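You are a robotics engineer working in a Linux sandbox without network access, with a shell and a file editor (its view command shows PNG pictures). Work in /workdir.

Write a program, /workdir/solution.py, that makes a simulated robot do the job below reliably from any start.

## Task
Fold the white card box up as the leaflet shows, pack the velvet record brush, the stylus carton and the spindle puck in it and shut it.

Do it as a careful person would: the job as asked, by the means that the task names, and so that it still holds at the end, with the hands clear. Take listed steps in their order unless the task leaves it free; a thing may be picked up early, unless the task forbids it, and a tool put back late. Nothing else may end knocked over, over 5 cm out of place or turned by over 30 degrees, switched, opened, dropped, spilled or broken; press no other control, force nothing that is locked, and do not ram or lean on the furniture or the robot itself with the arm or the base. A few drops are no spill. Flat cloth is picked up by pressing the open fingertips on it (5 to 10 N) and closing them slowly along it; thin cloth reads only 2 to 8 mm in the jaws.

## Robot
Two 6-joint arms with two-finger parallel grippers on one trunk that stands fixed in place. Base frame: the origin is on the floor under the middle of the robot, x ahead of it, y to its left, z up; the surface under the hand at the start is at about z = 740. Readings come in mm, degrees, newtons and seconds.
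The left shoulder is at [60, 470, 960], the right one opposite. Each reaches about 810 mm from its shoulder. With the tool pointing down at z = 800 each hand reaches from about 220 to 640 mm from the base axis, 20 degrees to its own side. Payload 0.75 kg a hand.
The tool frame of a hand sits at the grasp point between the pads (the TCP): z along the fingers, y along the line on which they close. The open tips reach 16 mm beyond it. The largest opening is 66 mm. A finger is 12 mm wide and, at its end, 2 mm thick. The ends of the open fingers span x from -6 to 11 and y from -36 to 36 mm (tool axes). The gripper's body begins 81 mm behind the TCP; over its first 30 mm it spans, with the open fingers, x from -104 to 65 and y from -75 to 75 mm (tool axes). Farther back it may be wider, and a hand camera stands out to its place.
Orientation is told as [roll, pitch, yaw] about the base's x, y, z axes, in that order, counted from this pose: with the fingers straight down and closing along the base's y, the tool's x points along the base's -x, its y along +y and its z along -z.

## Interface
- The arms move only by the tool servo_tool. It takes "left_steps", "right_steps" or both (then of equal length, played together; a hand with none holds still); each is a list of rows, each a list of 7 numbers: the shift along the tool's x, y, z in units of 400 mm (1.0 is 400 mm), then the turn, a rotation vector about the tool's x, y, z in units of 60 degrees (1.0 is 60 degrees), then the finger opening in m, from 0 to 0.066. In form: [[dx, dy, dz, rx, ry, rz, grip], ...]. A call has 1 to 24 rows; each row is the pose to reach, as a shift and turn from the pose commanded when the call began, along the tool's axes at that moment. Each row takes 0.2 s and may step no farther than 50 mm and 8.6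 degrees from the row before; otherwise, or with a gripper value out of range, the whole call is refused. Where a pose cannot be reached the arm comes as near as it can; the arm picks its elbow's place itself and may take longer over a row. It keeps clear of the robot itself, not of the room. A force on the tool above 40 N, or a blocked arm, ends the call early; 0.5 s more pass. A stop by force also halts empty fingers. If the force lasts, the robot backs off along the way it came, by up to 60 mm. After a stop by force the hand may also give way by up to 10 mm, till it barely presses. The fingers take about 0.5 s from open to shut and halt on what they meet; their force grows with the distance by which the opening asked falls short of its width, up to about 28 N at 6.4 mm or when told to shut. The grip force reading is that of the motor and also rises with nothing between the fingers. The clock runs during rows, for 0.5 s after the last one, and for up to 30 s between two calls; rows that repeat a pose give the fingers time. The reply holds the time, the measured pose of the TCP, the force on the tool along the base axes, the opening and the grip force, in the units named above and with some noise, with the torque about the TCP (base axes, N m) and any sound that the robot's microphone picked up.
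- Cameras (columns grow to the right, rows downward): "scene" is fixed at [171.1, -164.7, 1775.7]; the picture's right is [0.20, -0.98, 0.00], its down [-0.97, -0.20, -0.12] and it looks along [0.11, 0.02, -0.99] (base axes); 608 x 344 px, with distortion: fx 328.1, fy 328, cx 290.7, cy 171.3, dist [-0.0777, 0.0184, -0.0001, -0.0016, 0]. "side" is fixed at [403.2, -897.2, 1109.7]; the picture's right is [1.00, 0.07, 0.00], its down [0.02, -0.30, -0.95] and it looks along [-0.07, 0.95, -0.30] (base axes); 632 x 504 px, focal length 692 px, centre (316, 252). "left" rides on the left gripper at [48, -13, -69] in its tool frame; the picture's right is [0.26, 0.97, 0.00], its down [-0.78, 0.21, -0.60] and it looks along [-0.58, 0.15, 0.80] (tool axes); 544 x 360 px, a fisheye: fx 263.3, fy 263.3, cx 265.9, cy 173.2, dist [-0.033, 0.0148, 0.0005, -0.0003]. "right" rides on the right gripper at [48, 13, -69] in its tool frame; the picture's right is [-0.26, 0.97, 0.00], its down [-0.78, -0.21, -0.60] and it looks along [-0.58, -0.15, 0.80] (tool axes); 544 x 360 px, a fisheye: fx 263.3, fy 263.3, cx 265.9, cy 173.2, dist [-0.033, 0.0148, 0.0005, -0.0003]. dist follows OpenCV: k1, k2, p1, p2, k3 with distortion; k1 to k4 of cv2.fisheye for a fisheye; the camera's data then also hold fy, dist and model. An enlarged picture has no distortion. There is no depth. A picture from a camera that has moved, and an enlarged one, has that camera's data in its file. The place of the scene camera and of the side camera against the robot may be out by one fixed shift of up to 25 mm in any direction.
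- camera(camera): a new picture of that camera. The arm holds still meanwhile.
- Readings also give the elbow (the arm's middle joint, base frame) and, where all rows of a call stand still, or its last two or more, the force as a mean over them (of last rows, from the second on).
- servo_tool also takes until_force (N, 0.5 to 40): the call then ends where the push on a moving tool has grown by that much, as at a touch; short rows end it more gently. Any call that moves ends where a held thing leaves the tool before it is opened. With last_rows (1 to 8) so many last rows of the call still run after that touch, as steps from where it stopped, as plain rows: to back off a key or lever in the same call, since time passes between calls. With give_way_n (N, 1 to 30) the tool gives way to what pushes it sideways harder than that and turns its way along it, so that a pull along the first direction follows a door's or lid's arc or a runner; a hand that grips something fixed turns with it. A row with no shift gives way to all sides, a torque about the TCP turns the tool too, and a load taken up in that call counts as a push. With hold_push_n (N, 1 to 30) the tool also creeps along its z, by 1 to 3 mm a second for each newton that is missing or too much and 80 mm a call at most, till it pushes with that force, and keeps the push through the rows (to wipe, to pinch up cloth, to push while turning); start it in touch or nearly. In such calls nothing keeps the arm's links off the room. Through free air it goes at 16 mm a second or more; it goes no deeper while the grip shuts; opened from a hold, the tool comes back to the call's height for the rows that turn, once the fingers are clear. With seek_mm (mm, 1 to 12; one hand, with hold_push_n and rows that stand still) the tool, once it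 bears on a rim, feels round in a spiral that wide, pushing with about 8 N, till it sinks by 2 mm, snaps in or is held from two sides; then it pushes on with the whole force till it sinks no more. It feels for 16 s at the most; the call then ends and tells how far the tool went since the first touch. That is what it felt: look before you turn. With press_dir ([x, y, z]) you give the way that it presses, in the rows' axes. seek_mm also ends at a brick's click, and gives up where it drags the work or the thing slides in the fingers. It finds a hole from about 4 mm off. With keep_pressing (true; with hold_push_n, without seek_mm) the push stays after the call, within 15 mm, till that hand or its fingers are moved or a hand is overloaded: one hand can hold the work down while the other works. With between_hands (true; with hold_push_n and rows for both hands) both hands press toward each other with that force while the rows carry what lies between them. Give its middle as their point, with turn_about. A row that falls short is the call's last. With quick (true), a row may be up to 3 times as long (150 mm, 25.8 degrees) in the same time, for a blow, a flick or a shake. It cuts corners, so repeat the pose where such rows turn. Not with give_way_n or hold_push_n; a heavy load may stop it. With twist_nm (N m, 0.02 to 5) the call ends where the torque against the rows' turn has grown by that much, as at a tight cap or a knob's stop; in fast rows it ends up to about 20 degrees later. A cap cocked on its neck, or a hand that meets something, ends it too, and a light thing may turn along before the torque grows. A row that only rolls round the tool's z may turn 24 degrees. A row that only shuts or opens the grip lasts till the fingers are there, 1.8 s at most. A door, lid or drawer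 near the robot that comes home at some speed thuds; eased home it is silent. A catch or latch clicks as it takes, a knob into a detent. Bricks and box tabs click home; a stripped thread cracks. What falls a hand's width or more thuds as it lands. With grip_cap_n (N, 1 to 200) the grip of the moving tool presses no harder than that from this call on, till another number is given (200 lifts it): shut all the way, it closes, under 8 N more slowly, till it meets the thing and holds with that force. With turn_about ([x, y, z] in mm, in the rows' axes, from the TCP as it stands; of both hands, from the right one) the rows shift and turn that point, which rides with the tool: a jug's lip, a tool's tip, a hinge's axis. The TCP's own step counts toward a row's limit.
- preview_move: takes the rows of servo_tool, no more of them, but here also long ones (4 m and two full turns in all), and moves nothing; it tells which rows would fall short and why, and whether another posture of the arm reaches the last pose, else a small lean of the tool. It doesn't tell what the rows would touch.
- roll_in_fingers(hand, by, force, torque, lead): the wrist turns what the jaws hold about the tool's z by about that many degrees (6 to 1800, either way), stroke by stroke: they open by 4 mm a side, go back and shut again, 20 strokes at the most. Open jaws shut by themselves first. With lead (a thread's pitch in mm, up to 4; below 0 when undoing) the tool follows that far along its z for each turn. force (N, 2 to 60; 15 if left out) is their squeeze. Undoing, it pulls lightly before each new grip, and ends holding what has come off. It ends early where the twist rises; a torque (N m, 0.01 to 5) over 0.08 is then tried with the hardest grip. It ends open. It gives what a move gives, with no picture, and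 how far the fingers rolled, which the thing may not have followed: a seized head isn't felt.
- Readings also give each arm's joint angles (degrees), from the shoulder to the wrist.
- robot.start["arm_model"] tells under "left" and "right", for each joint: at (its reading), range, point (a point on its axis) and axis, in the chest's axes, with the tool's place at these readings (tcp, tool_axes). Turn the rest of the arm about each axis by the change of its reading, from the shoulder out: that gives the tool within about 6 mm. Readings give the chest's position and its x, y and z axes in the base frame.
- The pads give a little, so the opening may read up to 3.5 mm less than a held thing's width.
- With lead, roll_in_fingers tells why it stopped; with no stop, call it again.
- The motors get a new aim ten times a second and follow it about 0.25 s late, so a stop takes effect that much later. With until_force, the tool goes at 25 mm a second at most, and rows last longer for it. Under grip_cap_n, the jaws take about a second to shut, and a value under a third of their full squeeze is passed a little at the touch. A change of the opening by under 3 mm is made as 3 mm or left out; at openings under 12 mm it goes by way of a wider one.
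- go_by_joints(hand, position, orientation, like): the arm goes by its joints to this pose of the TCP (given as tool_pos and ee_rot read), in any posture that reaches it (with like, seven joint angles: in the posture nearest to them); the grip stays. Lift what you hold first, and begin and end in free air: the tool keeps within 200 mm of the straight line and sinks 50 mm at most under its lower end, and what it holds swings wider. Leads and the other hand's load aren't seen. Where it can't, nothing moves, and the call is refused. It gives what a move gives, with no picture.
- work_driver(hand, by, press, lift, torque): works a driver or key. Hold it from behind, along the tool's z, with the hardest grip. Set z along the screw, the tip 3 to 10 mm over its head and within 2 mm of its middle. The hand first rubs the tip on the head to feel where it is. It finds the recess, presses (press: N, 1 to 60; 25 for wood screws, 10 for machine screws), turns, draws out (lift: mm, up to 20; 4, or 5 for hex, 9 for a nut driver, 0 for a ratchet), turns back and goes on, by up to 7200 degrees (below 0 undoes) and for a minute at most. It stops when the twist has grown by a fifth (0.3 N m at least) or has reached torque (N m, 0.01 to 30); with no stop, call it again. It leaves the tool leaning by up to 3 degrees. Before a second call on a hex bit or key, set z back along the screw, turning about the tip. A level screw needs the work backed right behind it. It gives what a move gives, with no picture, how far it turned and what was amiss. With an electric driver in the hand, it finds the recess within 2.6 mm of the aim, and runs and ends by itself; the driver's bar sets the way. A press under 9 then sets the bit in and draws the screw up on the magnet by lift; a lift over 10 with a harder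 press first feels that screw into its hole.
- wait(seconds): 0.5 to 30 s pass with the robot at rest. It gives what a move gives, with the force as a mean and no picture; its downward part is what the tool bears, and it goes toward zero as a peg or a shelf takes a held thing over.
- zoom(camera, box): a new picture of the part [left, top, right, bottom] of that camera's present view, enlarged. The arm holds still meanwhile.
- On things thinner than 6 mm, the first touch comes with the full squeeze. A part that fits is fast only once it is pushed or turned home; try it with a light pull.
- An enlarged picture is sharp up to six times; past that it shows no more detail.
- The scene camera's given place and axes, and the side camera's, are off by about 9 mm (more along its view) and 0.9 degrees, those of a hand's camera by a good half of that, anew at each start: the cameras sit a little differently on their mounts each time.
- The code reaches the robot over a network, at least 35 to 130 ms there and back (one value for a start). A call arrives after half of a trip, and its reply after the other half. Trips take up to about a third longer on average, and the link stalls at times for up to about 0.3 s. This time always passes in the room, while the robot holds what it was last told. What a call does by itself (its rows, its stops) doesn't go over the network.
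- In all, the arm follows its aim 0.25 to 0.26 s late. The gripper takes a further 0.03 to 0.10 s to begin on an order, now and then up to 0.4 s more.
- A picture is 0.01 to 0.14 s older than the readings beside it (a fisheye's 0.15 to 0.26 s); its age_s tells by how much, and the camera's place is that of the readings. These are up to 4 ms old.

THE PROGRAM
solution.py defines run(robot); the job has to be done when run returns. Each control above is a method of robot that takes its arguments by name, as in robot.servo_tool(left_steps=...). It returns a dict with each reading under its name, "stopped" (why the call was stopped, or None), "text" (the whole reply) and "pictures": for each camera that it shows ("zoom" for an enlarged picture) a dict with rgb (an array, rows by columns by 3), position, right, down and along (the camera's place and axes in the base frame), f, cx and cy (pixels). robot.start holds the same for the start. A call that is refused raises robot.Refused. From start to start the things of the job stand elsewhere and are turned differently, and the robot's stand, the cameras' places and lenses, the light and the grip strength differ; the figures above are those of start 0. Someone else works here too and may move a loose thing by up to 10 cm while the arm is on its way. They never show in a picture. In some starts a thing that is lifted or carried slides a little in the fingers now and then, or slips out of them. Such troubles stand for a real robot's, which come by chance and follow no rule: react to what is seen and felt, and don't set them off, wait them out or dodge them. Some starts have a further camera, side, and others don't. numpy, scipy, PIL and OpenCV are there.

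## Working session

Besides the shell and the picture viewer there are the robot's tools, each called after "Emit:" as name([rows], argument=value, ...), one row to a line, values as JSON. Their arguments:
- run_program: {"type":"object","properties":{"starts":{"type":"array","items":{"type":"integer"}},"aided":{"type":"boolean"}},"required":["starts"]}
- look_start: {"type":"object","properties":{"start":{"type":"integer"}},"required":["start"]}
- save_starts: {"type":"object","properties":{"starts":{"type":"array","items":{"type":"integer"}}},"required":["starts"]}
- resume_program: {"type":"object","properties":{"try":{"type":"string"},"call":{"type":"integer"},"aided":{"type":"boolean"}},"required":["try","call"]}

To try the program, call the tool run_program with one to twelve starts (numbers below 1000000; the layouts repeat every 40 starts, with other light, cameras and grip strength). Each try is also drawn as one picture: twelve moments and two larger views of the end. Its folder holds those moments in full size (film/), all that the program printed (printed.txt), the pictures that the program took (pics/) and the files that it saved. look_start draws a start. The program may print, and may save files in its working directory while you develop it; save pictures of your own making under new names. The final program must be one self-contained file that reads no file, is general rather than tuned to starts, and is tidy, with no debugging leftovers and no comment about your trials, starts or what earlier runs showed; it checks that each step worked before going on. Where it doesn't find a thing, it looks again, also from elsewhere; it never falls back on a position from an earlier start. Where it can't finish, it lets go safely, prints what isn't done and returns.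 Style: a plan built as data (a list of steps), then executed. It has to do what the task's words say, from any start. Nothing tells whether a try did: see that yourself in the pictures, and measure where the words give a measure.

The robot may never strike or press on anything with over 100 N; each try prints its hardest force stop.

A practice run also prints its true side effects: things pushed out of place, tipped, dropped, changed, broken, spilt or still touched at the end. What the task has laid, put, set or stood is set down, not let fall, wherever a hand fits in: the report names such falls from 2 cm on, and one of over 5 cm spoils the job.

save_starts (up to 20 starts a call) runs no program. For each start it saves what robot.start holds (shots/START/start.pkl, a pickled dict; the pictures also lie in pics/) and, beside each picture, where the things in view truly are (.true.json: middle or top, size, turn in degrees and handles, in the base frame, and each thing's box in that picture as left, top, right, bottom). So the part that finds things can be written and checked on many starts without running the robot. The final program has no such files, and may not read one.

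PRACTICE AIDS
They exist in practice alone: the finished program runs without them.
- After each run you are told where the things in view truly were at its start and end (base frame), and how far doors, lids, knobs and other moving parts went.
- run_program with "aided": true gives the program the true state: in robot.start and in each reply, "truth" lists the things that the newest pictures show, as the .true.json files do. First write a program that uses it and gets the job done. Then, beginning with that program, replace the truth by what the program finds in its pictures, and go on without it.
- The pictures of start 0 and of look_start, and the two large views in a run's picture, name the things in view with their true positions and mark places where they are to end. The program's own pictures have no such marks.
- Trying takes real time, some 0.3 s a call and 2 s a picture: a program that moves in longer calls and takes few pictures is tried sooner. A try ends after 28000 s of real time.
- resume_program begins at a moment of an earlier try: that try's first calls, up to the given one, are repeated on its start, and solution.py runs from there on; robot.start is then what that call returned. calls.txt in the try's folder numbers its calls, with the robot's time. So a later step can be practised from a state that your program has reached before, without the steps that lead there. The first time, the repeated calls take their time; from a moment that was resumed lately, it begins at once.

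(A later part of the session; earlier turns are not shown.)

```bash
cd /workdir && cat src/a_head.py src/b_arm.py
```

```text
"""Folds the white card box, packs the brush, the carton and the puck into it and shuts it.

Lengths are in mm, angles in degrees and forces in newtons. The box frame has its origin on the table
under the middle of the box's floor, x toward the right side wall and y toward the lid.
"""
import re
from collections import Counter
from contextlib import suppress
from copy import deepcopy
from dataclasses import dataclass, replace
from functools import cached_property
from itertools import product

import cv2
import numpy as np
from scipy.linalg import block_diag
from scipy.spatial.transform import Rotation

HANDS = ("left", "right")
TABLE = 740.0
X, Y, Z = np.eye(3)


class Trouble(Exception):
    """A step that could not be done."""


class NoGrip(Trouble):
    """An item that lies where the fingers cannot take it."""


# ---------------------------------------------------------------- geometry

def unit(v):
    v = np.asarray(v, float)
    return v / (np.linalg.norm(v, axis=-1, keepdims=True) + 1e-12)


def cosd(a):
    return np.cos(np.radians(a))


def sind(a):
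    return np.sin(np.radians(a))


def wrap(a, period=360.0):
    return (a + period / 2) % period - period / 2


def Rx(a):
    c, s = cosd(a), sind(a)
    return np.array([[1, 0, 0], [0, c, -s], [0, s, c]])


def Ry(a):
    c, s = cosd(a), sind(a)
    return np.array([[c, 0, s], [0, 1, 0], [-s, 0, c]])


def Rz(a):
    c, s = cosd(a), sind(a)
    return np.array([[c, -s, 0], [s, c, 0], [0, 0, 1]])


def turn(vector):
    """Rotation matrix of a rotation vector in degrees."""
    return cv2.Rodrigues(np.radians(np.asarray(vector, float)))[0]


def turn_of(R):
    """Rotation vector, in degrees, of a rotation matrix."""
    return np.degrees(Rotation.from_matrix(R).as_rotvec())


@dataclass
class Frame:
    origin: np.ndarray
    axes: np.ndarray

    def __call__(self, *point):
        """Base coordinates of a point, or of an array of points, given in this frame."""
        return np.asarray(point[0] if len(point) == 1 else point, float) @ self.axes.T + self.origin

    def local(self, point):
        return (np.asarray(point, float) - self.origin) @ self.axes

    def child(self, origin, axes):
        return Frame(self(origin), self.axes @ axes)


def on_table(x, y, yaw):
    return Frame(np.array([x, y, TABLE]), Rz(yaw))


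# ---------------------------------------------------------------- the arms

SHOULDER = {"left": np.array([60.0, 470, 960]), "right": np.array([60.0, -470, 960])}
JOINT_SIGN = {"left": np.array([-1.0, 1, 1, -1, 1, -1]), "right": np.ones(6)}
UPPER_ARM, FOREARM, WRIST, ELBOW_BEND = 305.9, 300.0, 199.7, 11.2
JOINT_RANGE = np.array([[-175, 175], [-104, 70], [2, 178], [-175, 175], [-105, 126], [-175, 175.0]])
STIFFNESS = np.array([2.6, 4, 6, 2.7, 2.4, 2])      # N m per degree
DOWN = np.diag([-1.0, 1, -1])                       # the tool at roll, pitch and yaw zero
FLANGE = Ry(90)
TIP = np.array([3.5, 0, 17])                        # middle of the fingers' ends, tool frame
TIP_HALF_WIDTH = 5.0
WIDE = 66.0
REACH = 598.0                                       # of the wrist from the shoulder
MOST_LEAN = 75.5                                    # of the upper arm
PLATE_FRONT, PLATE_BOTTOM, PLATE_TOP = 180.0, 783.0, 833.0      # the plate that carries the arms
HAND_BODY = np.array([(x, side * y, z) for side in (1, -1) for x, y, z in
                      [(20, 75, -81), (-20, 75, -81), (-104, 30, -81), (-125, 30, -130), (68, 30, -62)]], float)


def chain(hand, q):
    """Tool position, tool axes, and a point and the axis of each joint."""
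    q = np.asarray(q, float) * JOINT_SIGN[hand]
    shoulder = SHOULDER[hand]
    upper = Rz(q[0]) @ Ry(q[1] + ELBOW_BEND)
    elbow = shoulder + upper[:, 2] * UPPER_ARM
    fore = upper @ Ry(q[2] - ELBOW_BEND - 90)
    wrist = elbow + fore[:, 0] * FOREARM
    rolled = fore @ Rx(q[3])
    bent = rolled @ Ry(q[4])
    R = bent @ Rx(q[5]) @ FLANGE
    points = np.array([shoulder, shoulder, elbow, wrist, wrist, wrist])
    axes = np.array([Z, upper[:, 1], upper[:, 1], fore[:, 0], rolled[:, 1], bent[:, 0]])
    return wrist + R[:, 2] * WRIST, R, points, axes * JOINT_SIGN[hand][:, None]


def forward(hand, q):
    return Frame(*chain(hand, q)[:2])


def arm_lean(w):
    """How far the upper arm leans forward when the wrist lies at w from the shoulder."""
    d = np.linalg.norm(w, axis=-1)
    return np.degrees(np.arccos(w[..., 2] / d)
                      - np.arccos(np.minimum((UPPER_ARM ** 2 + d * d - FOREARM ** 2) / (2 * UPPER_ARM * d), 1)))


def inverse(hand, position, R, flipped=False):
    """Joint angles, elbow up, that bring the tool to this pose, or None."""
    w = position - R[:, 2] * WRIST - SHOULDER[hand]
    d = np.linalg.norm(w)
    if not 60 < d < UPPER_ARM + FOREARM - 1:
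        return None
    waist, lean = np.degrees(np.arctan2(w[1], w[0])), arm_lean(w)
    bend = 180 - np.degrees(np.arccos((UPPER_ARM ** 2 + FOREARM ** 2 - d * d) / (2 * UPPER_ARM * FOREARM)))
    M = (Rz(waist) @ Ry(lean + bend - 90)).T @ R @ FLANGE.T
    s = -1 if flipped else 1
    wrist = np.degrees([np.arctan2(s * M[1, 0], -s * M[2, 0]), s * np.arccos(np.clip(M[0, 0], -1, 1)),
                        np.arctan2(s * M[0, 1], s * M[0, 2])])
    return np.r_[waist, lean - ELBOW_BEND, bend + ELBOW_BEND, wrist] * JOINT_SIGN[hand]


def joint_torques(hand, q, point, force):
    """Torques (N m) with which the joints exert a force at a point."""
    _, _, points, axes = chain(hand, q)
    return np.cross(axes, point - points) @ force / 1000


def own_weight(hand, q):
    """Torques (N m) that the arm's weight puts on its joints."""
    _, R, points, axes = chain(hand, q)
    shoulder, elbow, wrist = points[1:4]
    torques = np.zeros(6)
    for at, mass, joints in (((shoulder + elbow) / 2, 0.8, 2), ((elbow + wrist) / 2, 0.7, 3),
                             (wrist + R[:, 2] * 80, 0.9, 6)):
        torques[:joints] -= 9.81e-3 * mass * np.cross(axes, at - points)[:joints, 2]
    return torques


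class Slack:
    """How far each soft joint trails its command, by friction and by sag; learnt from free moves."""

    def __init__(self):
        self.terms = np.array([[0.16, 0, 0, 0], [0.55, 0.095, -0.19, 0], [0.25, 0.08, -0.13, 0],
                               [0.2, 0.1, -0.3, 0], [0.26, 0.1, -0.35, 0], [0.18, 0, 0, 0]])
        spread = np.array([[0.04, 0, 0, 0.03], [0.1, 0.015, 0.02, 0.1], [0.07, 0.015, 0.08, 0.15],
                           [0.03, 0.05, 0.1, 0.03], [0.04, 0.05, 0.1, 0.04], [0.03, 0, 0, 0.02]])
        self.doubt = [np.diag(row ** 2) for row in spread]

    @staticmethod
    def causes(way, weight, load):
        return np.c_[way, way * abs(load), weight, np.ones(6)]

    def __call__(self, way, weight, load):
        return (self.terms * self.causes(way, weight, load)).sum(1)

    def learn(self, joints, way, weight, trail):
        causes = self.causes(way, weight, weight)
        for j in joints:
            gain = self.doubt[j] @ causes[j] / (causes[j] @ self.doubt[j] @ causes[j] + 0.2 ** 2)
            self.terms[j] += gain * np.clip(trail[j] - self.terms[j] @ causes[j], -0.8, 0.8)
            self.doubt[j] -= np.outer(gain, causes[j] @ self.doubt[j])


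@dataclass
class Aim:
    """Where a hand is to be.

    point is where the end of one finger (finger: +1 or -1 along the tool's y) or the middle between
    them (0) is to lie, corner which of its corners (+1 or -1 along the tool's x; 0: its middle).
    span is the distance between the fingers, grip the opening asked for, push the force to exert.
    """
    point: np.ndarray
    axes: np.ndarray
    span: float = 0.0
    finger: float = 0.0
    corner: float = 0.0
    grip: float = None
    push: tuple = (0.0, 0.0, 0.0)

    @property
    def offset(self):
        return TIP + [self.corner * TIP_HALF_WIDTH, self.finger * self.span / 2, 0]

    @property
    def tool(self):
        return Frame(self.point - self.axes @ self.offset, self.axes)

    @property
    def wrist(self):
        return self.tool(0, 0, -WRIST)

    @property
    def opening(self):
        return self.span if self.grip is None else self.grip

    @property
    def hull(self):
        """The outermost points of the hand."""
        tips = [TIP + [0, side * (self.span / 2 + 1.3), 0] for side in (1, -1)]
        return self.tool(np.vstack([tips, HAND_BODY]))

    def gap(self, points):
        """How far the nearest of some points lies outside the hand."""
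        x, y, z = self.tool.local(points).T
        y, back = abs(y), TIP[2] - z
        fingers = [-back, back - 98, self.span / 2 - y, 0.9 * (y - self.span / 2 - 1.3 - 0.45 * back),
                   x - np.minimum(8.5 + 0.31 * back, 28), np.maximum(-1.5 - 0.58 * back, -38) - x]
        rail = [98 - back, y - 75, abs(x) - 30]
        block = [98 - back, y - 45, x - 65, -125 - x]
        camera = [72 - back, y - 35, abs(x - 50) - 22]
        return min(np.max(part, axis=0).min(initial=999) for part in (fingers, rail, block, camera))

    def moved(self, shift, **changes):
        return replace(self, point=self.point + shift, **changes)

    def seen_as(self, other):
        """The same pose, told by the point of the hand that the other aim uses."""
        same = replace(self, finger=other.finger, corner=other.corner)
        return replace(same, point=self.tool(same.offset))

    def toward(self, other, t):
        start = self.seen_as(other)

        def mix(a, b):
            return np.asarray(a) * (1 - t) + np.asarray(b) * t

        return replace(other, point=mix(start.point, other.point), span=mix(self.span, other.span),
                       axes=self.axes @ turn(turn_of(self.axes.T @ other.axes) * t),
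                       grip=mix(self.opening, other.opening), push=mix(self.push, other.push))


class Arm:
    """One arm: its readings, its calibration and what it was last told."""

    def __init__(self, hand, reply):
        self.hand = hand
        self.offsets = np.zeros(6)      # true joint angles less the readings
        self.mount = np.zeros(6)        # shift and turn of the hand's camera from its nominal place
        self.slack = Slack()
        self.bias = np.zeros(6)         # what the slack misses at this place
        self.way = np.zeros(6)          # the way each joint last moved
        self.lead = np.zeros(6)         # how far the command runs ahead to exert a push
        self.adrift = True              # whether the commanded pose is known only roughly
        self.read(reply)
        self.aim, self.goal, self.sent = self.now(), self.q, self.q

    def read(self, reply):
        hand = self.hand
        coarse = np.array(reply[hand + "_joint angles"], float)[[0, 1, 3, 4, 5, 6]]
        R = Rotation.from_euler("xyz", reply[hand + "_ee_rot"], degrees=True).as_matrix() @ DOWN
        fine = inverse(hand, np.array(reply[hand + "_tool_pos"], float), R, coarse[4] < 0)
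        self.q = coarse if fine is None or abs(fine - coarse).max() > 2 else fine
        self.force = np.array(reply[hand + "_wrist_force"], float)
        self.opening = reply[hand + "_opening"]
        self.squeeze = reply[hand + "_finger_force"]

    def halted(self):
        """Take it that the robot has told the arm to stay where it is."""
        weight = own_weight(self.hand, self.q)
        self.sent, self.adrift = self.q + 0.7 * self.slack(np.zeros(6), weight, weight), True

    def rebase(self):
        """Take the measured pose as the aim."""
        self.goal = self.q.copy()
        self.lead, self.way, self.bias = np.zeros((3, 6))
        self.aim = replace(self.now(), grip=self.aim.opening)

    @property
    def tool(self):
        return forward(self.hand, self.q + self.offsets)

    def now(self, like=None):
        """The measured pose as an aim."""
        aim = Aim(self.tool(TIP), self.tool.axes, self.opening)
        return aim if like is None else aim.seen_as(like)

    def solve(self, aim):
        """Joint readings at which the hand is at the aim, or None."""
        q = inverse(self.hand, aim.tool.origin, aim.axes)
        if q is None:
            return None
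        q = q - self.offsets
        return q if ((q > JOINT_RANGE[:, 0] + 4) & (q < JOINT_RANGE[:, 1] - 4)).all() else None

    def command(self, q, aim):
        """Joint angles to ask for so that the soft joints come to rest at q and exert the aim's push."""
        effort = joint_torques(self.hand, q + self.offsets, aim.point, np.asarray(aim.push))
        lead, weight = effort / STIFFNESS, own_weight(self.hand, q)
        self.way = np.clip(self.way + (q + lead - self.goal - self.lead) / 0.12, -1, 1)
        self.goal, self.lead, self.aim = q, lead, aim
        return q + lead + self.slack(self.way, weight, weight - effort) - self.bias

    def adopt(self):
        """Take the place where the hand has come to rest as its aim, and leave the command as it is."""
        self.aim = replace(self.now(self.aim), span=self.aim.span, grip=self.aim.grip, push=self.aim.push)
        self.bias += self.q - self.goal
        self.goal = self.q.copy()

    def line(self, aims, step, swing, start=None):
        """Straight stretches through the aims, as (joint angles, aim) for each row."""
        path, last = [], start or self.aim
        for aim in aims:
            n = max(np.linalg.norm(aim.point - last.seen_as(aim).point) / step,
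                    np.linalg.norm(turn_of(last.axes.T @ aim.axes)) / swing,
                    np.linalg.norm(np.subtract(aim.push, last.push)) / 6, abs(aim.span - last.span) / 14, 1)
            n = int(np.ceil(n - 1e-6))
            path += [last.toward(aim, i / n) for i in range(1, n)] + [aim]
            last = aim
        path = [(self.solve(aim), aim) for aim in path]
        if any(q is None for q, _ in path):
            raise Trouble(f"the {self.hand} hand does not reach {aims[-1].point.round()}")
        return path

    def sweep(self, start, aim):
        """Like line(), but straight in the joints' angles."""
        first, last = self.solve(start), self.solve(aim)
        if first is None or last is None:
            raise Trouble(f"the {self.hand} hand does not reach {aim.point.round()}")
        n = int(np.ceil(max(abs(last - first) @ [1 / 4.5, 1 / 4.5, 1 / 7.5, 1 / 14, 1 / 14, 1 / 14], 1)))
        return [(first + (last - first) * i / n, aim) for i in range(1, n + 1)]

    def lifted(self, aim, height):
        """The aim raised to at least this height, and drawn in as far as the arm's reach asks."""
        aim = aim.moved(Z * max(height - aim.point[2], 0), push=np.zeros(3))
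        wrist = aim.wrist - SHOULDER[self.hand]
        return aim.moved(-unit(wrist) * max(np.linalg.norm(wrist) - REACH - 2, 0))

    def rows(self, path):
        """Commanded joint angles and openings for a path, in steps that a row may take."""
        out, last = [], self.sent
        for q, aim in path:
            q = self.command(q, aim)
            a, b = forward(self.hand, last), forward(self.hand, q)
            n = int(max(np.linalg.norm(b.origin - a.origin) / 42,
                        np.linalg.norm(turn_of(a.axes.T @ b.axes)) / 7.5)) + 1
            out += [(last + (q - last) * i / n, aim.opening) for i in range(1, n + 1)]
            last = q
        return out

    def steps(self, rows):
        """Rows as servo_tool takes them: shifts and turns from the pose last commanded."""
        start, steps = forward(self.hand, self.sent), []
        for self.sent, opening in rows:
            tool = forward(self.hand, self.sent)
            steps.append([*start.local(tool.origin) / 400, *turn_of(start.axes.T @ tool.axes) / 60,
                          np.clip(opening, 0, WIDE) / 1000])
        return np.array(steps).tolist()


class Arms:
    """Moves the two arms along aims."""

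    def __init__(self, robot):
        self.robot = robot
        self.arm = {hand: Arm(hand, robot.start) for hand in HANDS}
        self.heard = ""

    def __getitem__(self, hand):
        return self.arm[hand]

    def take(self, reply):
        self.heard += str(reply.get("heard", ""))
        for arm in self.arm.values():
            arm.read(reply)

    def wait(self, seconds):
        self.take(self.robot.wait(seconds=seconds))

    def anchor(self, hand):
        """Command an absolute pose close by, from which the relative rows can be reckoned."""
        arm = self.arm[hand]
        tool = forward(hand, arm.q)
        position = tool.origin + 4 * unit(SHOULDER[hand] - tool.origin)
        angles = Rotation.from_matrix(tool.axes @ DOWN).as_euler("xyz", degrees=True)
        self.take(self.robot.go_by_joints(hand=hand, position=position.tolist(), orientation=angles.tolist()))
        arm.rebase()
        arm.sent = inverse(hand, position, tool.axes, arm.q[4] < 0)
        arm.adrift = False

    def play(self, paths, rest=1, carrying=False, **options):
        """Run the hands' paths, stretched to the same length, and rest for some rows at their ends.

        The robot halts both hands when card slips from between the fingers; unless they carry something, they go on.
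        """
        count = max(map(len, paths.values()))
        rows = {hand: self.arm[hand].rows([path[i * len(path) // count] for i in range(count)] + path[-1:] * rest)
                for hand, path in paths.items()}
        count, first, halts = max(map(len, rows.values())), 0, 0
        while first < count:
            last = min(first + 24, count)
            steps = {hand + "_steps": self.arm[hand].steps([own[min(i, len(own) - 1)] for i in range(first, last)])
                     for hand, own in rows.items()}
            reply = self.robot.servo_tool(**steps, **options)
            self.take(reply)
            fault = reply["stopped"] or next((key for key in reply if "out of reach" in key), None)
            if not fault:
                first, options = last, {}
                continue
            slip = re.search(r"row (\d+).*left the tool", fault)
            halts += 1
            for hand, arm in self.arm.items():
                if any(arm.aim.push):
                    rows.setdefault(hand, [(arm.sent, arm.aim.opening)])
                arm.halted()
            if carrying or not slip or halts > 3:
                for arm in self.arm.values():
                    arm.rebase()
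                raise Trouble(fault)
            first, options = max(first + int(slip[1]) - 2, 0), {}

    def move(self, hand, *aims, step=25.0, swing=6.0, **options):
        self.play({hand: self.arm[hand].line(aims, step, swing)}, **options)

    def move_both(self, aims, step, **options):
        """Straight moves of the hands, each through its own aims, that begin and end together."""
        self.play({hand: self.arm[hand].line(own, step, 3.0) for hand, own in aims.items()}, **options)

    def stay(self, hand, rows=2, **options):
        arm = self.arm[hand]
        self.play({hand: [(arm.goal, arm.aim)]}, rows - 1, **options)

    def fly(self, hand, path):
        """A long move through free air, from which the joints' slack is learnt."""
        arm = self.arm[hand]
        arm.bias[:] = 0
        before = path[-2][0] if len(path) > 1 else arm.goal
        self.play({hand: path}, 2)
        if not arm.adrift:
            moving = np.flatnonzero(abs(arm.goal - before) > 0.12)
            arm.slack.learn(moving, arm.way, own_weight(hand, arm.q), arm.sent - arm.q)

    def settle(self, hand):
        """Nudge the joints if the hand has come to rest well off its aim."""
        arm = self.arm[hand]
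        for _ in range(2):
            if np.linalg.norm((arm.tool(TIP) - arm.aim.tool(TIP)) * [1, 1, 0.7]) < 2.5:
                return
            error = arm.goal - arm.q
            off = abs(error) > [0.06, 0.06, 0.08, 0.15, 0.15, 0.3]
            arm.bias -= np.where(off, error, 0) * np.where(np.sign(error) != np.sign(arm.way), 0.5, 0.8)
            arm.way = np.where(off, np.sign(error), arm.way)
            self.stay(hand)
```

```bash
cd /workdir && cat src/c_box.py src/f_job.py
```

```text
# ---------------------------------------------------------------- the box

CARD = 3.0
WALL_TOP = 56.3                                     # height of the rolled front wall


@dataclass
class Panel:
    """A panel of the flat blank: its parent, the middle of its crease, the way it points from there."""
    parent: str
    crease: tuple
    heading: float
    outline: list

    @cached_property
    def flat(self):
        """Frame of the crease on the flat blank: x across the panel, y along the crease, z to the inside."""
        return Frame(np.array([*self.crease, CARD / 2]), Rz(self.heading))

    @cached_property
    def corners(self):
        return self.flat.local([(x, y, CARD / 2) for x, y in self.outline])

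    @cached_property
    def length(self):
        return self.corners[:, 0].max()


def mirrored(outline, sx=-1, sy=1):
    return [(sx * x, sy * y) for x, y in outline][::sx * sy]


def both_halves(outline):
    return outline + mirrored(outline)


SIDE = [(86.6, -79.1), (140, -79.1), (140, 79.1), (86.6, 79.1)]
EAR = [(89.8, 78.2), (137.8, 78.2), (137.8, 119), (127.7, 138.6), (89.8, 138.6)]
TAB = [(32, -196.5), (62.5, -196.5), (65, -193.4), (29.5, -193.4)]
WING = [(82, 141.5), (92, 143.5), (101, 150), (109, 159), (118, 173.5), (127.3, 191), (127.3, 264.3), (82, 281.4)]
PANELS = {
    "floor": Panel(None, (0, 0), 0, both_halves([(86.6, -81.6), (86.6, 81.6)])),
    "right side": Panel("floor", (86.6, 0), 0, SIDE),
    "left side": Panel("floor", (-86.6, 0), 180, mirrored(SIDE)),
    "right back ear": Panel("right side", (113.8, 78.2), 90, EAR),
    "left back ear": Panel("left side", (-113.8, 78.2), 90, mirrored(EAR)),
    "right front ear": Panel("right side", (113.8, -78.2), -90, mirrored(EAR, 1, -1)),
    "left front ear": Panel("left side", (-113.8, -78.2), -90, mirrored(EAR, -1, -1)),
    "front wall": Panel("floor", (0, -81.6), -90, both_halves([(88, -134.8), (88, -81.6)])),
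    "wall top": Panel("front wall", (0, -134.8), -90, both_halves([(84.2, -141.4), (84.2, -134.8)])),
    "inner wall": Panel("wall top", (0, -141.4), -90, both_halves([(81.2, -193.4), (84, -141.4)])),
    "right tab": Panel("inner wall", (47, -193.4), -90, TAB),
    "left tab": Panel("inner wall", (-47, -193.4), -90, mirrored(TAB)),
    "back wall": Panel("floor", (0, 81.6), 90, both_halves([(87, 81.6), (87, 134.6)])),
    "lid": Panel("back wall", (0, 134.6), 90, both_halves([(82.3, 134.6), (82.3, 288.8)])),
    "right wing": Panel("lid", (82, 228), 0, WING),
    "left wing": Panel("lid", (-82, 228), 180, mirrored(WING)),
    "flap": Panel("lid", (0, 288.8), 90, both_halves([(77.3, 288.8), (65.8, 333.4)])),
}
CREASES = [name for name, panel in PANELS.items() if panel.parent and not name.endswith("tab")]


def carried_by(*names):
    """These panels and all that hang on them."""
    found = []
    for name, panel in PANELS.items():
        if name in names or panel.parent in found:
            found.append(name)
    return found


class Solid:
    """A panel as a convex slab with white faces and dark cut edges, and points along its rims."""

    def __init__(self, name):
        panel = PANELS[name]
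        creases = [other.flat for other in PANELS.values() if other.parent == name] + [panel.flat] * bool(panel.parent)
        normals, limits, white, rims = [Z, -Z], [CARD / 2] * 2, [True] * 2, []
        for a, b in zip(panel.corners, np.roll(panel.corners, -1, 0)):
            along, length = unit(b - a), np.linalg.norm(b - a)
            folded = any(abs(crease.local(panel.flat((a + b) / 2))[0]) < 1.2 for crease in creases)
            normals.append(np.cross(along, Z))
            limits.append(normals[-1] @ a)
            white.append(folded)
            for s in np.linspace(3, length - 3, int(length / 6) * (length > 8)):
                rims += [[*(a + along * s + Z * z), *along, 0.9 if folded else 0.4] for z in (CARD / 2, -CARD / 2)]
        self.normals, self.limits, self.white, self.rims = map(np.array, (normals, limits, white, rims))

    def strike(self, origin, rays, shaded):
        """How far each ray goes before it meets the slab, and whether it meets white card there; shaded: on its inside."""
        slope = rays @ self.normals.T
        far = (self.limits - self.normals @ origin) / np.where(slope == 0, 1e-12, slope)
        entry = np.where(slope < 0, far, -np.inf)
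        meets = (entry.max(1) < np.where(slope >= 0, far, np.inf).min(1)) & (entry.max(1) > 0)
        face = entry.argmax(1)
        return np.where(meets, entry.max(1), np.inf), self.white[face] & ((face > 0) | (not shaded))


SOLIDS = {name: Solid(name) for name in PANELS}


class Box:
    """The box at a place (x, y, yaw) with its creases folded by the given angles."""

    def __init__(self, place=(0, 0, 0), angle=()):
        self.place = np.array(place, float)
        self.angle = {**dict.fromkeys(PANELS, 0.0), **dict(angle)}
        self.frame = on_table(*place)
        self.panels = {}

    @property
    def gape(self):
        """How far the lid stands open."""
        return 180 - self.angle["back wall"] - self.angle["lid"]

    def folded(self, angle):
        return Box(self.place, {**self.angle, **angle})

    def moved(self, place):
        return Box(place, self.angle)

    def crease(self, name):
        """Frame of a panel's crease, with x where the panel would lie if it were not folded."""
        panel = PANELS[name]
        if not panel.parent:
            return self.frame.child(panel.flat.origin, panel.flat.axes)
        parent = PANELS[panel.parent].flat
        return self.panel(panel.parent).child(parent.local(panel.flat.origin), parent.axes.T @ panel.flat.axes)

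    def panel(self, name):
        if name not in self.panels:
            self.panels[name] = self.crease(name).child(np.zeros(3), Ry(-self.angle[name]))
        return self.panels[name]

    def corners(self):
        return np.vstack([self.panel(name)(panel.corners) for name, panel in PANELS.items()])

    def rims(self):
        return np.vstack([self.panel(name)(solid.rims[::2, :3]) for name, solid in SOLIDS.items()])

    def strike(self, origin, rays):
        """How far each ray goes before it meets the box, and whether it meets white card there."""
        nearest, white = np.full(len(rays), np.inf), np.zeros(len(rays), bool)
        for name, solid in SOLIDS.items():
            far, pale = solid.strike(self.panel(name).local(origin), rays @ self.panel(name).axes, self.gape < 38)
            white = np.where(far < nearest, pale, white)
            nearest = np.minimum(far, nearest)
        return nearest, white



# ---------------------------------------------------------------- looking and moving about

HOME = {"left": Aim(np.array([330.0, 430, 990]), DOWN, WIDE), "right": Aim(np.array([330.0, -430, 990]), DOWN, WIDE)}
CAMERA = {"left": Frame(np.array([48.0, -13, -69]), unit([-0.52, 0.13, 0.85])),
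          "right": Frame(np.array([48.0, 13, -69]), unit([-0.52, -0.13, 0.85]))}
NEAR_BY, FAR_OFF, ANYWHERE = [(18, 6, 3)], [(120, 24, 8), (12, 5, 3)], [(260, 180, 12), (16, 6, 4)]


def other(hand):
    return HANDS[hand == "left"]


def fingertip(point, axes, span=0.0):
    """The fingers with their lowest corner at a point."""
    return Aim(point, axes, span, corner=float(np.clip(-axes[2, 0] * 30, -1, 1)))


def leaning(hand, point, lean):
    """A turn that leans a tool at this point back toward its shoulder."""
    return turn(np.cross(unit((point - SHOULDER[hand]) * [1, 1, 0]), Z) * lean)


def gaze(hand, target, axes, distance):
    """The aim from which the hand's camera has the target between its open fingers."""
    return Aim(target - axes @ (CAMERA[hand].origin + CAMERA[hand].axes * distance - TIP), axes, WIDE)


def lookout(hand, box):
    """Where a hand that has nothing else to do watches the box from."""
    frame = on_table(*np.clip(box.place, (330, -30, 0), (410, 110, 0)))
    if hand == "right":
        return Aim(frame(0, -270, 150), Rz(90) @ DOWN, WIDE)
    return Aim(frame(0, 310, 245), Rz(-90) @ DOWN, WIDE)


def apart(place, another):
    """By how much two places differ, at about a hand's breadth from their middle."""
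    return np.linalg.norm((np.asarray(place) - another) * [1, 1, 1.5])


class Job:
    """The robot with all that it has found out."""

    def __init__(self, robot):
        self.robot = robot
        self.arms = Arms(robot)
        self.tracker = Tracker()
        self.items = make_items()
        self.room = None
        self.calibrated = set()
        self.locked = set()             # creases that the front wall holds fast
        self.bends = Counter()          # how often each crease has been bent as far as the fingers take it

    @property
    def box(self):
        return self.tracker.box

    def enough(self, crease, angle):
        """The angle at which a crease counts as folded: a little less once further bending has not helped."""
        return angle - 2 * np.clip(self.bends[crease] - 1, 0, 2)

    def trust(self, tracker):
        self.tracker = tracker
        for hand in HANDS:
            self.arms[hand].offsets = tracker.offsets(hand)

    def shoot(self, camera):
        picture = self.robot.camera(camera=camera)["pictures"][camera]
        view = View(camera, picture, self.arms[camera].q if camera in HANDS else None)
        self.tracker.aim_view(view)
        return view

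    def match(self, views, ranges, searches, windows=(7, 4, 3, 3)):
        """Fit the box to the views, after ever wider searches for its place. Returns whether it fits.

        Each of the ranges names creases that have moved, with the least and the most that their angles may be.
        """
        moved = carried_by(*(name for group in ranges for name in group))
        for search in searches:
            trial = deepcopy(self.tracker)
            for name in CREASES:
                trial.loosen(name, 1.5 * (abs(self.box.angle[name]) > 4 and name not in self.locked))
            for reach, swing, step in search:
                trial.hunt(views, reach, swing, step, [name for name in PANELS if name not in moved])
            for group in ranges:
                trial.scan(views, group)
            panel, fits = trial.fit(views, windows)
            if fits.sum() >= 45 and fits.mean() > 0.7 and all((fits[panel == name] - 0.45).sum() > -4 for name in moved):
                self.trust(trial)
                return True
        return False

    def look(self, *hands, ranges=()):
        """Find the box, and the angles of some creases within their ranges, with the hands' cameras."""
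        views = [self.shoot(hand) for hand in hands]
        if not self.match(views, ranges, [NEAR_BY, FAR_OFF]):
            raise Trouble("the box is not seen where it should be")
        return views

    def watch(self, *hands):
        for hand in hands:
            self.travel(hand, lookout(hand, self.box))

    def look_again(self, ranges=()):
        """Find the box from the lookouts, if need be after a search of the whole table."""
        self.watch(*HANDS)
        with suppress(Trouble):
            return self.look(*HANDS, ranges=ranges)
        self.go_home()
        self.match([self.shoot("scene")], ranges, [FAR_OFF, ANYWHERE])
        self.watch(*HANDS)
        return self.look(*HANDS, ranges=ranges)

    def obstacles(self, but=None):
        """Points on the box and on the things that lie about."""
        tops = [item.outline() + Z * (item.level + item.size[2])
                for item in self.items if item is not but and item.place is not None]
        return np.vstack([self.box.rims(), *tops])

    def leeway(self, hand, hull, wrist):
        """How far a hand stays within its reach, off the robot and off the leaflet; also for many poses at once."""
        out = wrist - SHOULDER[hand]
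        reach = np.minimum(REACH - np.linalg.norm(out, axis=-1), 3 * (MOST_LEAN - arm_lean(out)))
        plate = np.maximum(hull[..., 0] - PLATE_FRONT, hull[..., 2] - PLATE_TOP) - 25
        pillar = np.linalg.norm((hull - SHOULDER[hand])[..., :2], axis=-1) - 150
        return np.minimum(reach, np.min([plate, pillar, self.room.leaflet_gap(hull) - 8], axis=0).min(-1))

    def possible(self, hand, aim, spare=0.0):
        if self.leeway(hand, aim.hull, aim.wrist) < spare or aim.hull[2:, 2].min() < TABLE + 20:
            return False
        q = self.arms[hand].solve(aim)
        return q is not None and q[4] > 12

    def travel(self, hand, aim):
        """Go up, across and down to an aim in free air, no higher than what stands in the way asks for."""
        arm = self.arms[hand]
        if arm.adrift and arm.tool(TIP)[2] > TABLE + 75:
            self.arms.anchor(hand)
        start = arm.aim.seen_as(aim)
        if np.linalg.norm(start.point - aim.point) + np.linalg.norm(turn_of(start.axes.T @ aim.axes)) < 1:
            return
        obstacles = self.obstacles() if self.room else np.zeros((0, 3))

        def clear(q):
            tool = forward(hand, q + arm.offsets)
            pose = Aim(tool(TIP), tool.axes, aim.span)
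            return (pose.hull[:, 2].min() > TABLE + 30 and pose.gap(obstacles) > 10
                    and (not self.room or self.leeway(hand, pose.hull, pose.wrist) > -8))

        for height in TABLE + np.array([40, 80, 120, 160, 210, 260]):
            up, over = arm.lifted(arm.aim, height), arm.lifted(aim, height)
            across = arm.sweep(up, over)
            if all(clear(q) for q, _ in across):
                down = arm.line([aim], 25, 6, over) if np.linalg.norm(over.point - aim.point) > 1 else []
                return self.arms.fly(hand, arm.line([up], 25, 6) + across + down)
        raise Trouble(f"the {hand} hand finds no way to {aim.point.round()}")

    def go_home(self):
        for hand in HANDS:
            self.travel(hand, HOME[hand])

    def hover(self, hand, aim, height=95.0):
        """Go high over an aim, and open the fingers so that the camera sees past them."""
        self.travel(hand, self.arms[hand].lifted(Aim(aim.tool(TIP), aim.axes, WIDE), TABLE + height))

    def approach(self, hand, aim, *watchers, height=95.0):
        """Go over an aim, and make sure that the box has stayed where it was."""
        before, start = self.box.place, self.arms[hand].tool.origin
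        self.hover(hand, aim, height)
        if np.linalg.norm(self.arms[hand].tool.origin - start) > 45:
            self.look(hand, *watchers)
        if apart(before, self.box.place) > 15:
            raise Trouble("the box has been moved")

    def press(self, hand, aim, force, flat=True):
        """Come straight down on the aim and press there; flat: on card that lies on the table."""
        arms, arm = self.arms, self.arms[hand]
        self.travel(hand, aim.moved(6 * Z))
        arms.settle(hand)
        arms.move(hand, aim, aim.moved(0, push=-force * Z), step=3)
        if abs(arm.now(aim).point[2] - aim.point[2]) > 5:
            raise Trouble(f"the {hand} hand has not come down on what it should press")
        if flat:
            self.tracker.touch(hand, arm.q, aim.offset, aim.point[2])
            self.trust(self.tracker)
        arm.adopt()

    def let_go(self, *hands, shifts=(25 * Z,)):
        """Ease the push of the hands and take them away."""
        eased = {hand: self.arms[hand].aim.moved(0, push=np.zeros(3)) for hand in hands}
        self.arms.move_both({hand: [aim, *map(aim.moved, shifts)] for hand, aim in eased.items()}, 15)
        for hand in hands:
            self.arms[hand].bias[:] = 0

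    def withdraw(self, hand):
        """Whatever a hand was at: open fingers let go and rise, shut ones are drawn back first."""
        arm = self.arms[hand]
        arm.bias[:] = 0
        now = arm.now()
        if now.point[2] < TABLE + 140:
            if now.span < 3:
                aims = [arm.lifted(now.moved(-30 * now.axes[:, 2]), 0)]
            else:
                lower = now.seen_as(replace(now, finger=-np.clip(10 * now.axes[2, 1], -1, 1)))
                aims = [replace(lower, span=min(now.span + 12, WIDE))] * 3
            with suppress(Trouble):
                self.arms.move(hand, *aims, arm.lifted(aims[-1], TABLE + 100), step=12, grip_cap_n=200)

    def recover(self):
        for hand in sorted(HANDS, key=lambda hand: -self.arms[hand].aim.push[2]):
            self.withdraw(hand)


# ---------------------------------------------------------------- steps, and the first of them

class Step:
    """A step of the plan. It is tried until done() holds, with the box where the hands can take up its poses()."""

    title = ""
    station = None      # where the box lies best for it
    ranges = ()         # the creases that it moves, with the angles at which a try that breaks off may leave them

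    def poses(self, box):
        """The poses, as (hand, aim), that the step takes up round a box."""
        return []

    def done(self, job):
        raise NotImplementedError

    def do(self, job):
        raise NotImplementedError


class Survey(Step):
    title = "find the blank, the table's edges and the leaflet"

    def done(self, job):
        return job.room is not None

    def do(self, job):
        job.go_home()
        view = job.shoot("scene")
        job.tracker.expect("place", (380, 110, 0), (300, 300, 90))
        if not job.match([view], (), [ANYWHERE], (12, 7, 4, 3, 3)):
            raise Trouble("the blank is not seen")
        job.tracker.expect("scene", 0, [16] * 3 + [0.8] * 3)
        job.tracker.loosen("place", (22, 22, 1.5))
        job.tracker.aim_view(view)
        job.room = Room(view, job.box)


@dataclass
class Calibrate(Step):
    """Learn the errors of an arm's joints and of its camera from varied views of the flat blank."""
    hand: str

    @property
    def title(self):
        return f"calibrate the {self.hand} hand"

    def done(self, job):
        return self.hand in job.calibrated

    def options(self, job):
        hand, side, leans = self.hand, 1 if self.hand == "left" else -1, (-30, 0, 30)
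        for y, yaw, rx, ry, far in product(30 + side * np.array([0, 130, 260]), range(-135, 136, 45), leans, leans, (250, 330, 430)):
            aim = gaze(hand, job.box.frame(0, y, 0), turn([rx, ry, 0]) @ Rz(yaw) @ DOWN, far)
            steep = (aim.axes @ CAMERA[hand].axes)[2] < -0.6
            free = (aim.hull.min(0) > [PLATE_FRONT + 40, -np.inf, TABLE + 85]).all() and aim.point[1] * side > -150
            if steep and free and job.possible(hand, aim, 20):
                yield job.arms[hand].solve(aim) * [2, 2, 2, 1, 1, 0.4], far, aim

    def do(self, job):
        hand, options, tried, good = self.hand, list(self.options(job)), [], 0

        def worth(option):
            posture, far, aim = option
            if not tried:
                return -abs(far - 330) - 400 * (1 + aim.axes[2, 2]) - 0.3 * np.linalg.norm(aim.point - HOME[hand].point)
            return min(np.linalg.norm(posture - old) for old in tried) - 0.2 * far

        job.go_home()
        while good < 6 and len(tried) < min(10, len(options)):
            posture, _, aim = max(options, key=worth)
            tried.append(posture)
            with suppress(Trouble):
                job.travel(hand, aim)
                windows = (36, 24, 15, 9, 5, 3, 3) if good < 3 else (12, 7, 4, 3, 3)
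                good += job.match([job.shoot(hand)], (), [[], [(120, 18, 8)]], windows)
        job.go_home()
        if good < 3:
            raise Trouble(f"the {hand} hand's camera does not make out the blank")
        job.calibrated.add(hand)
```

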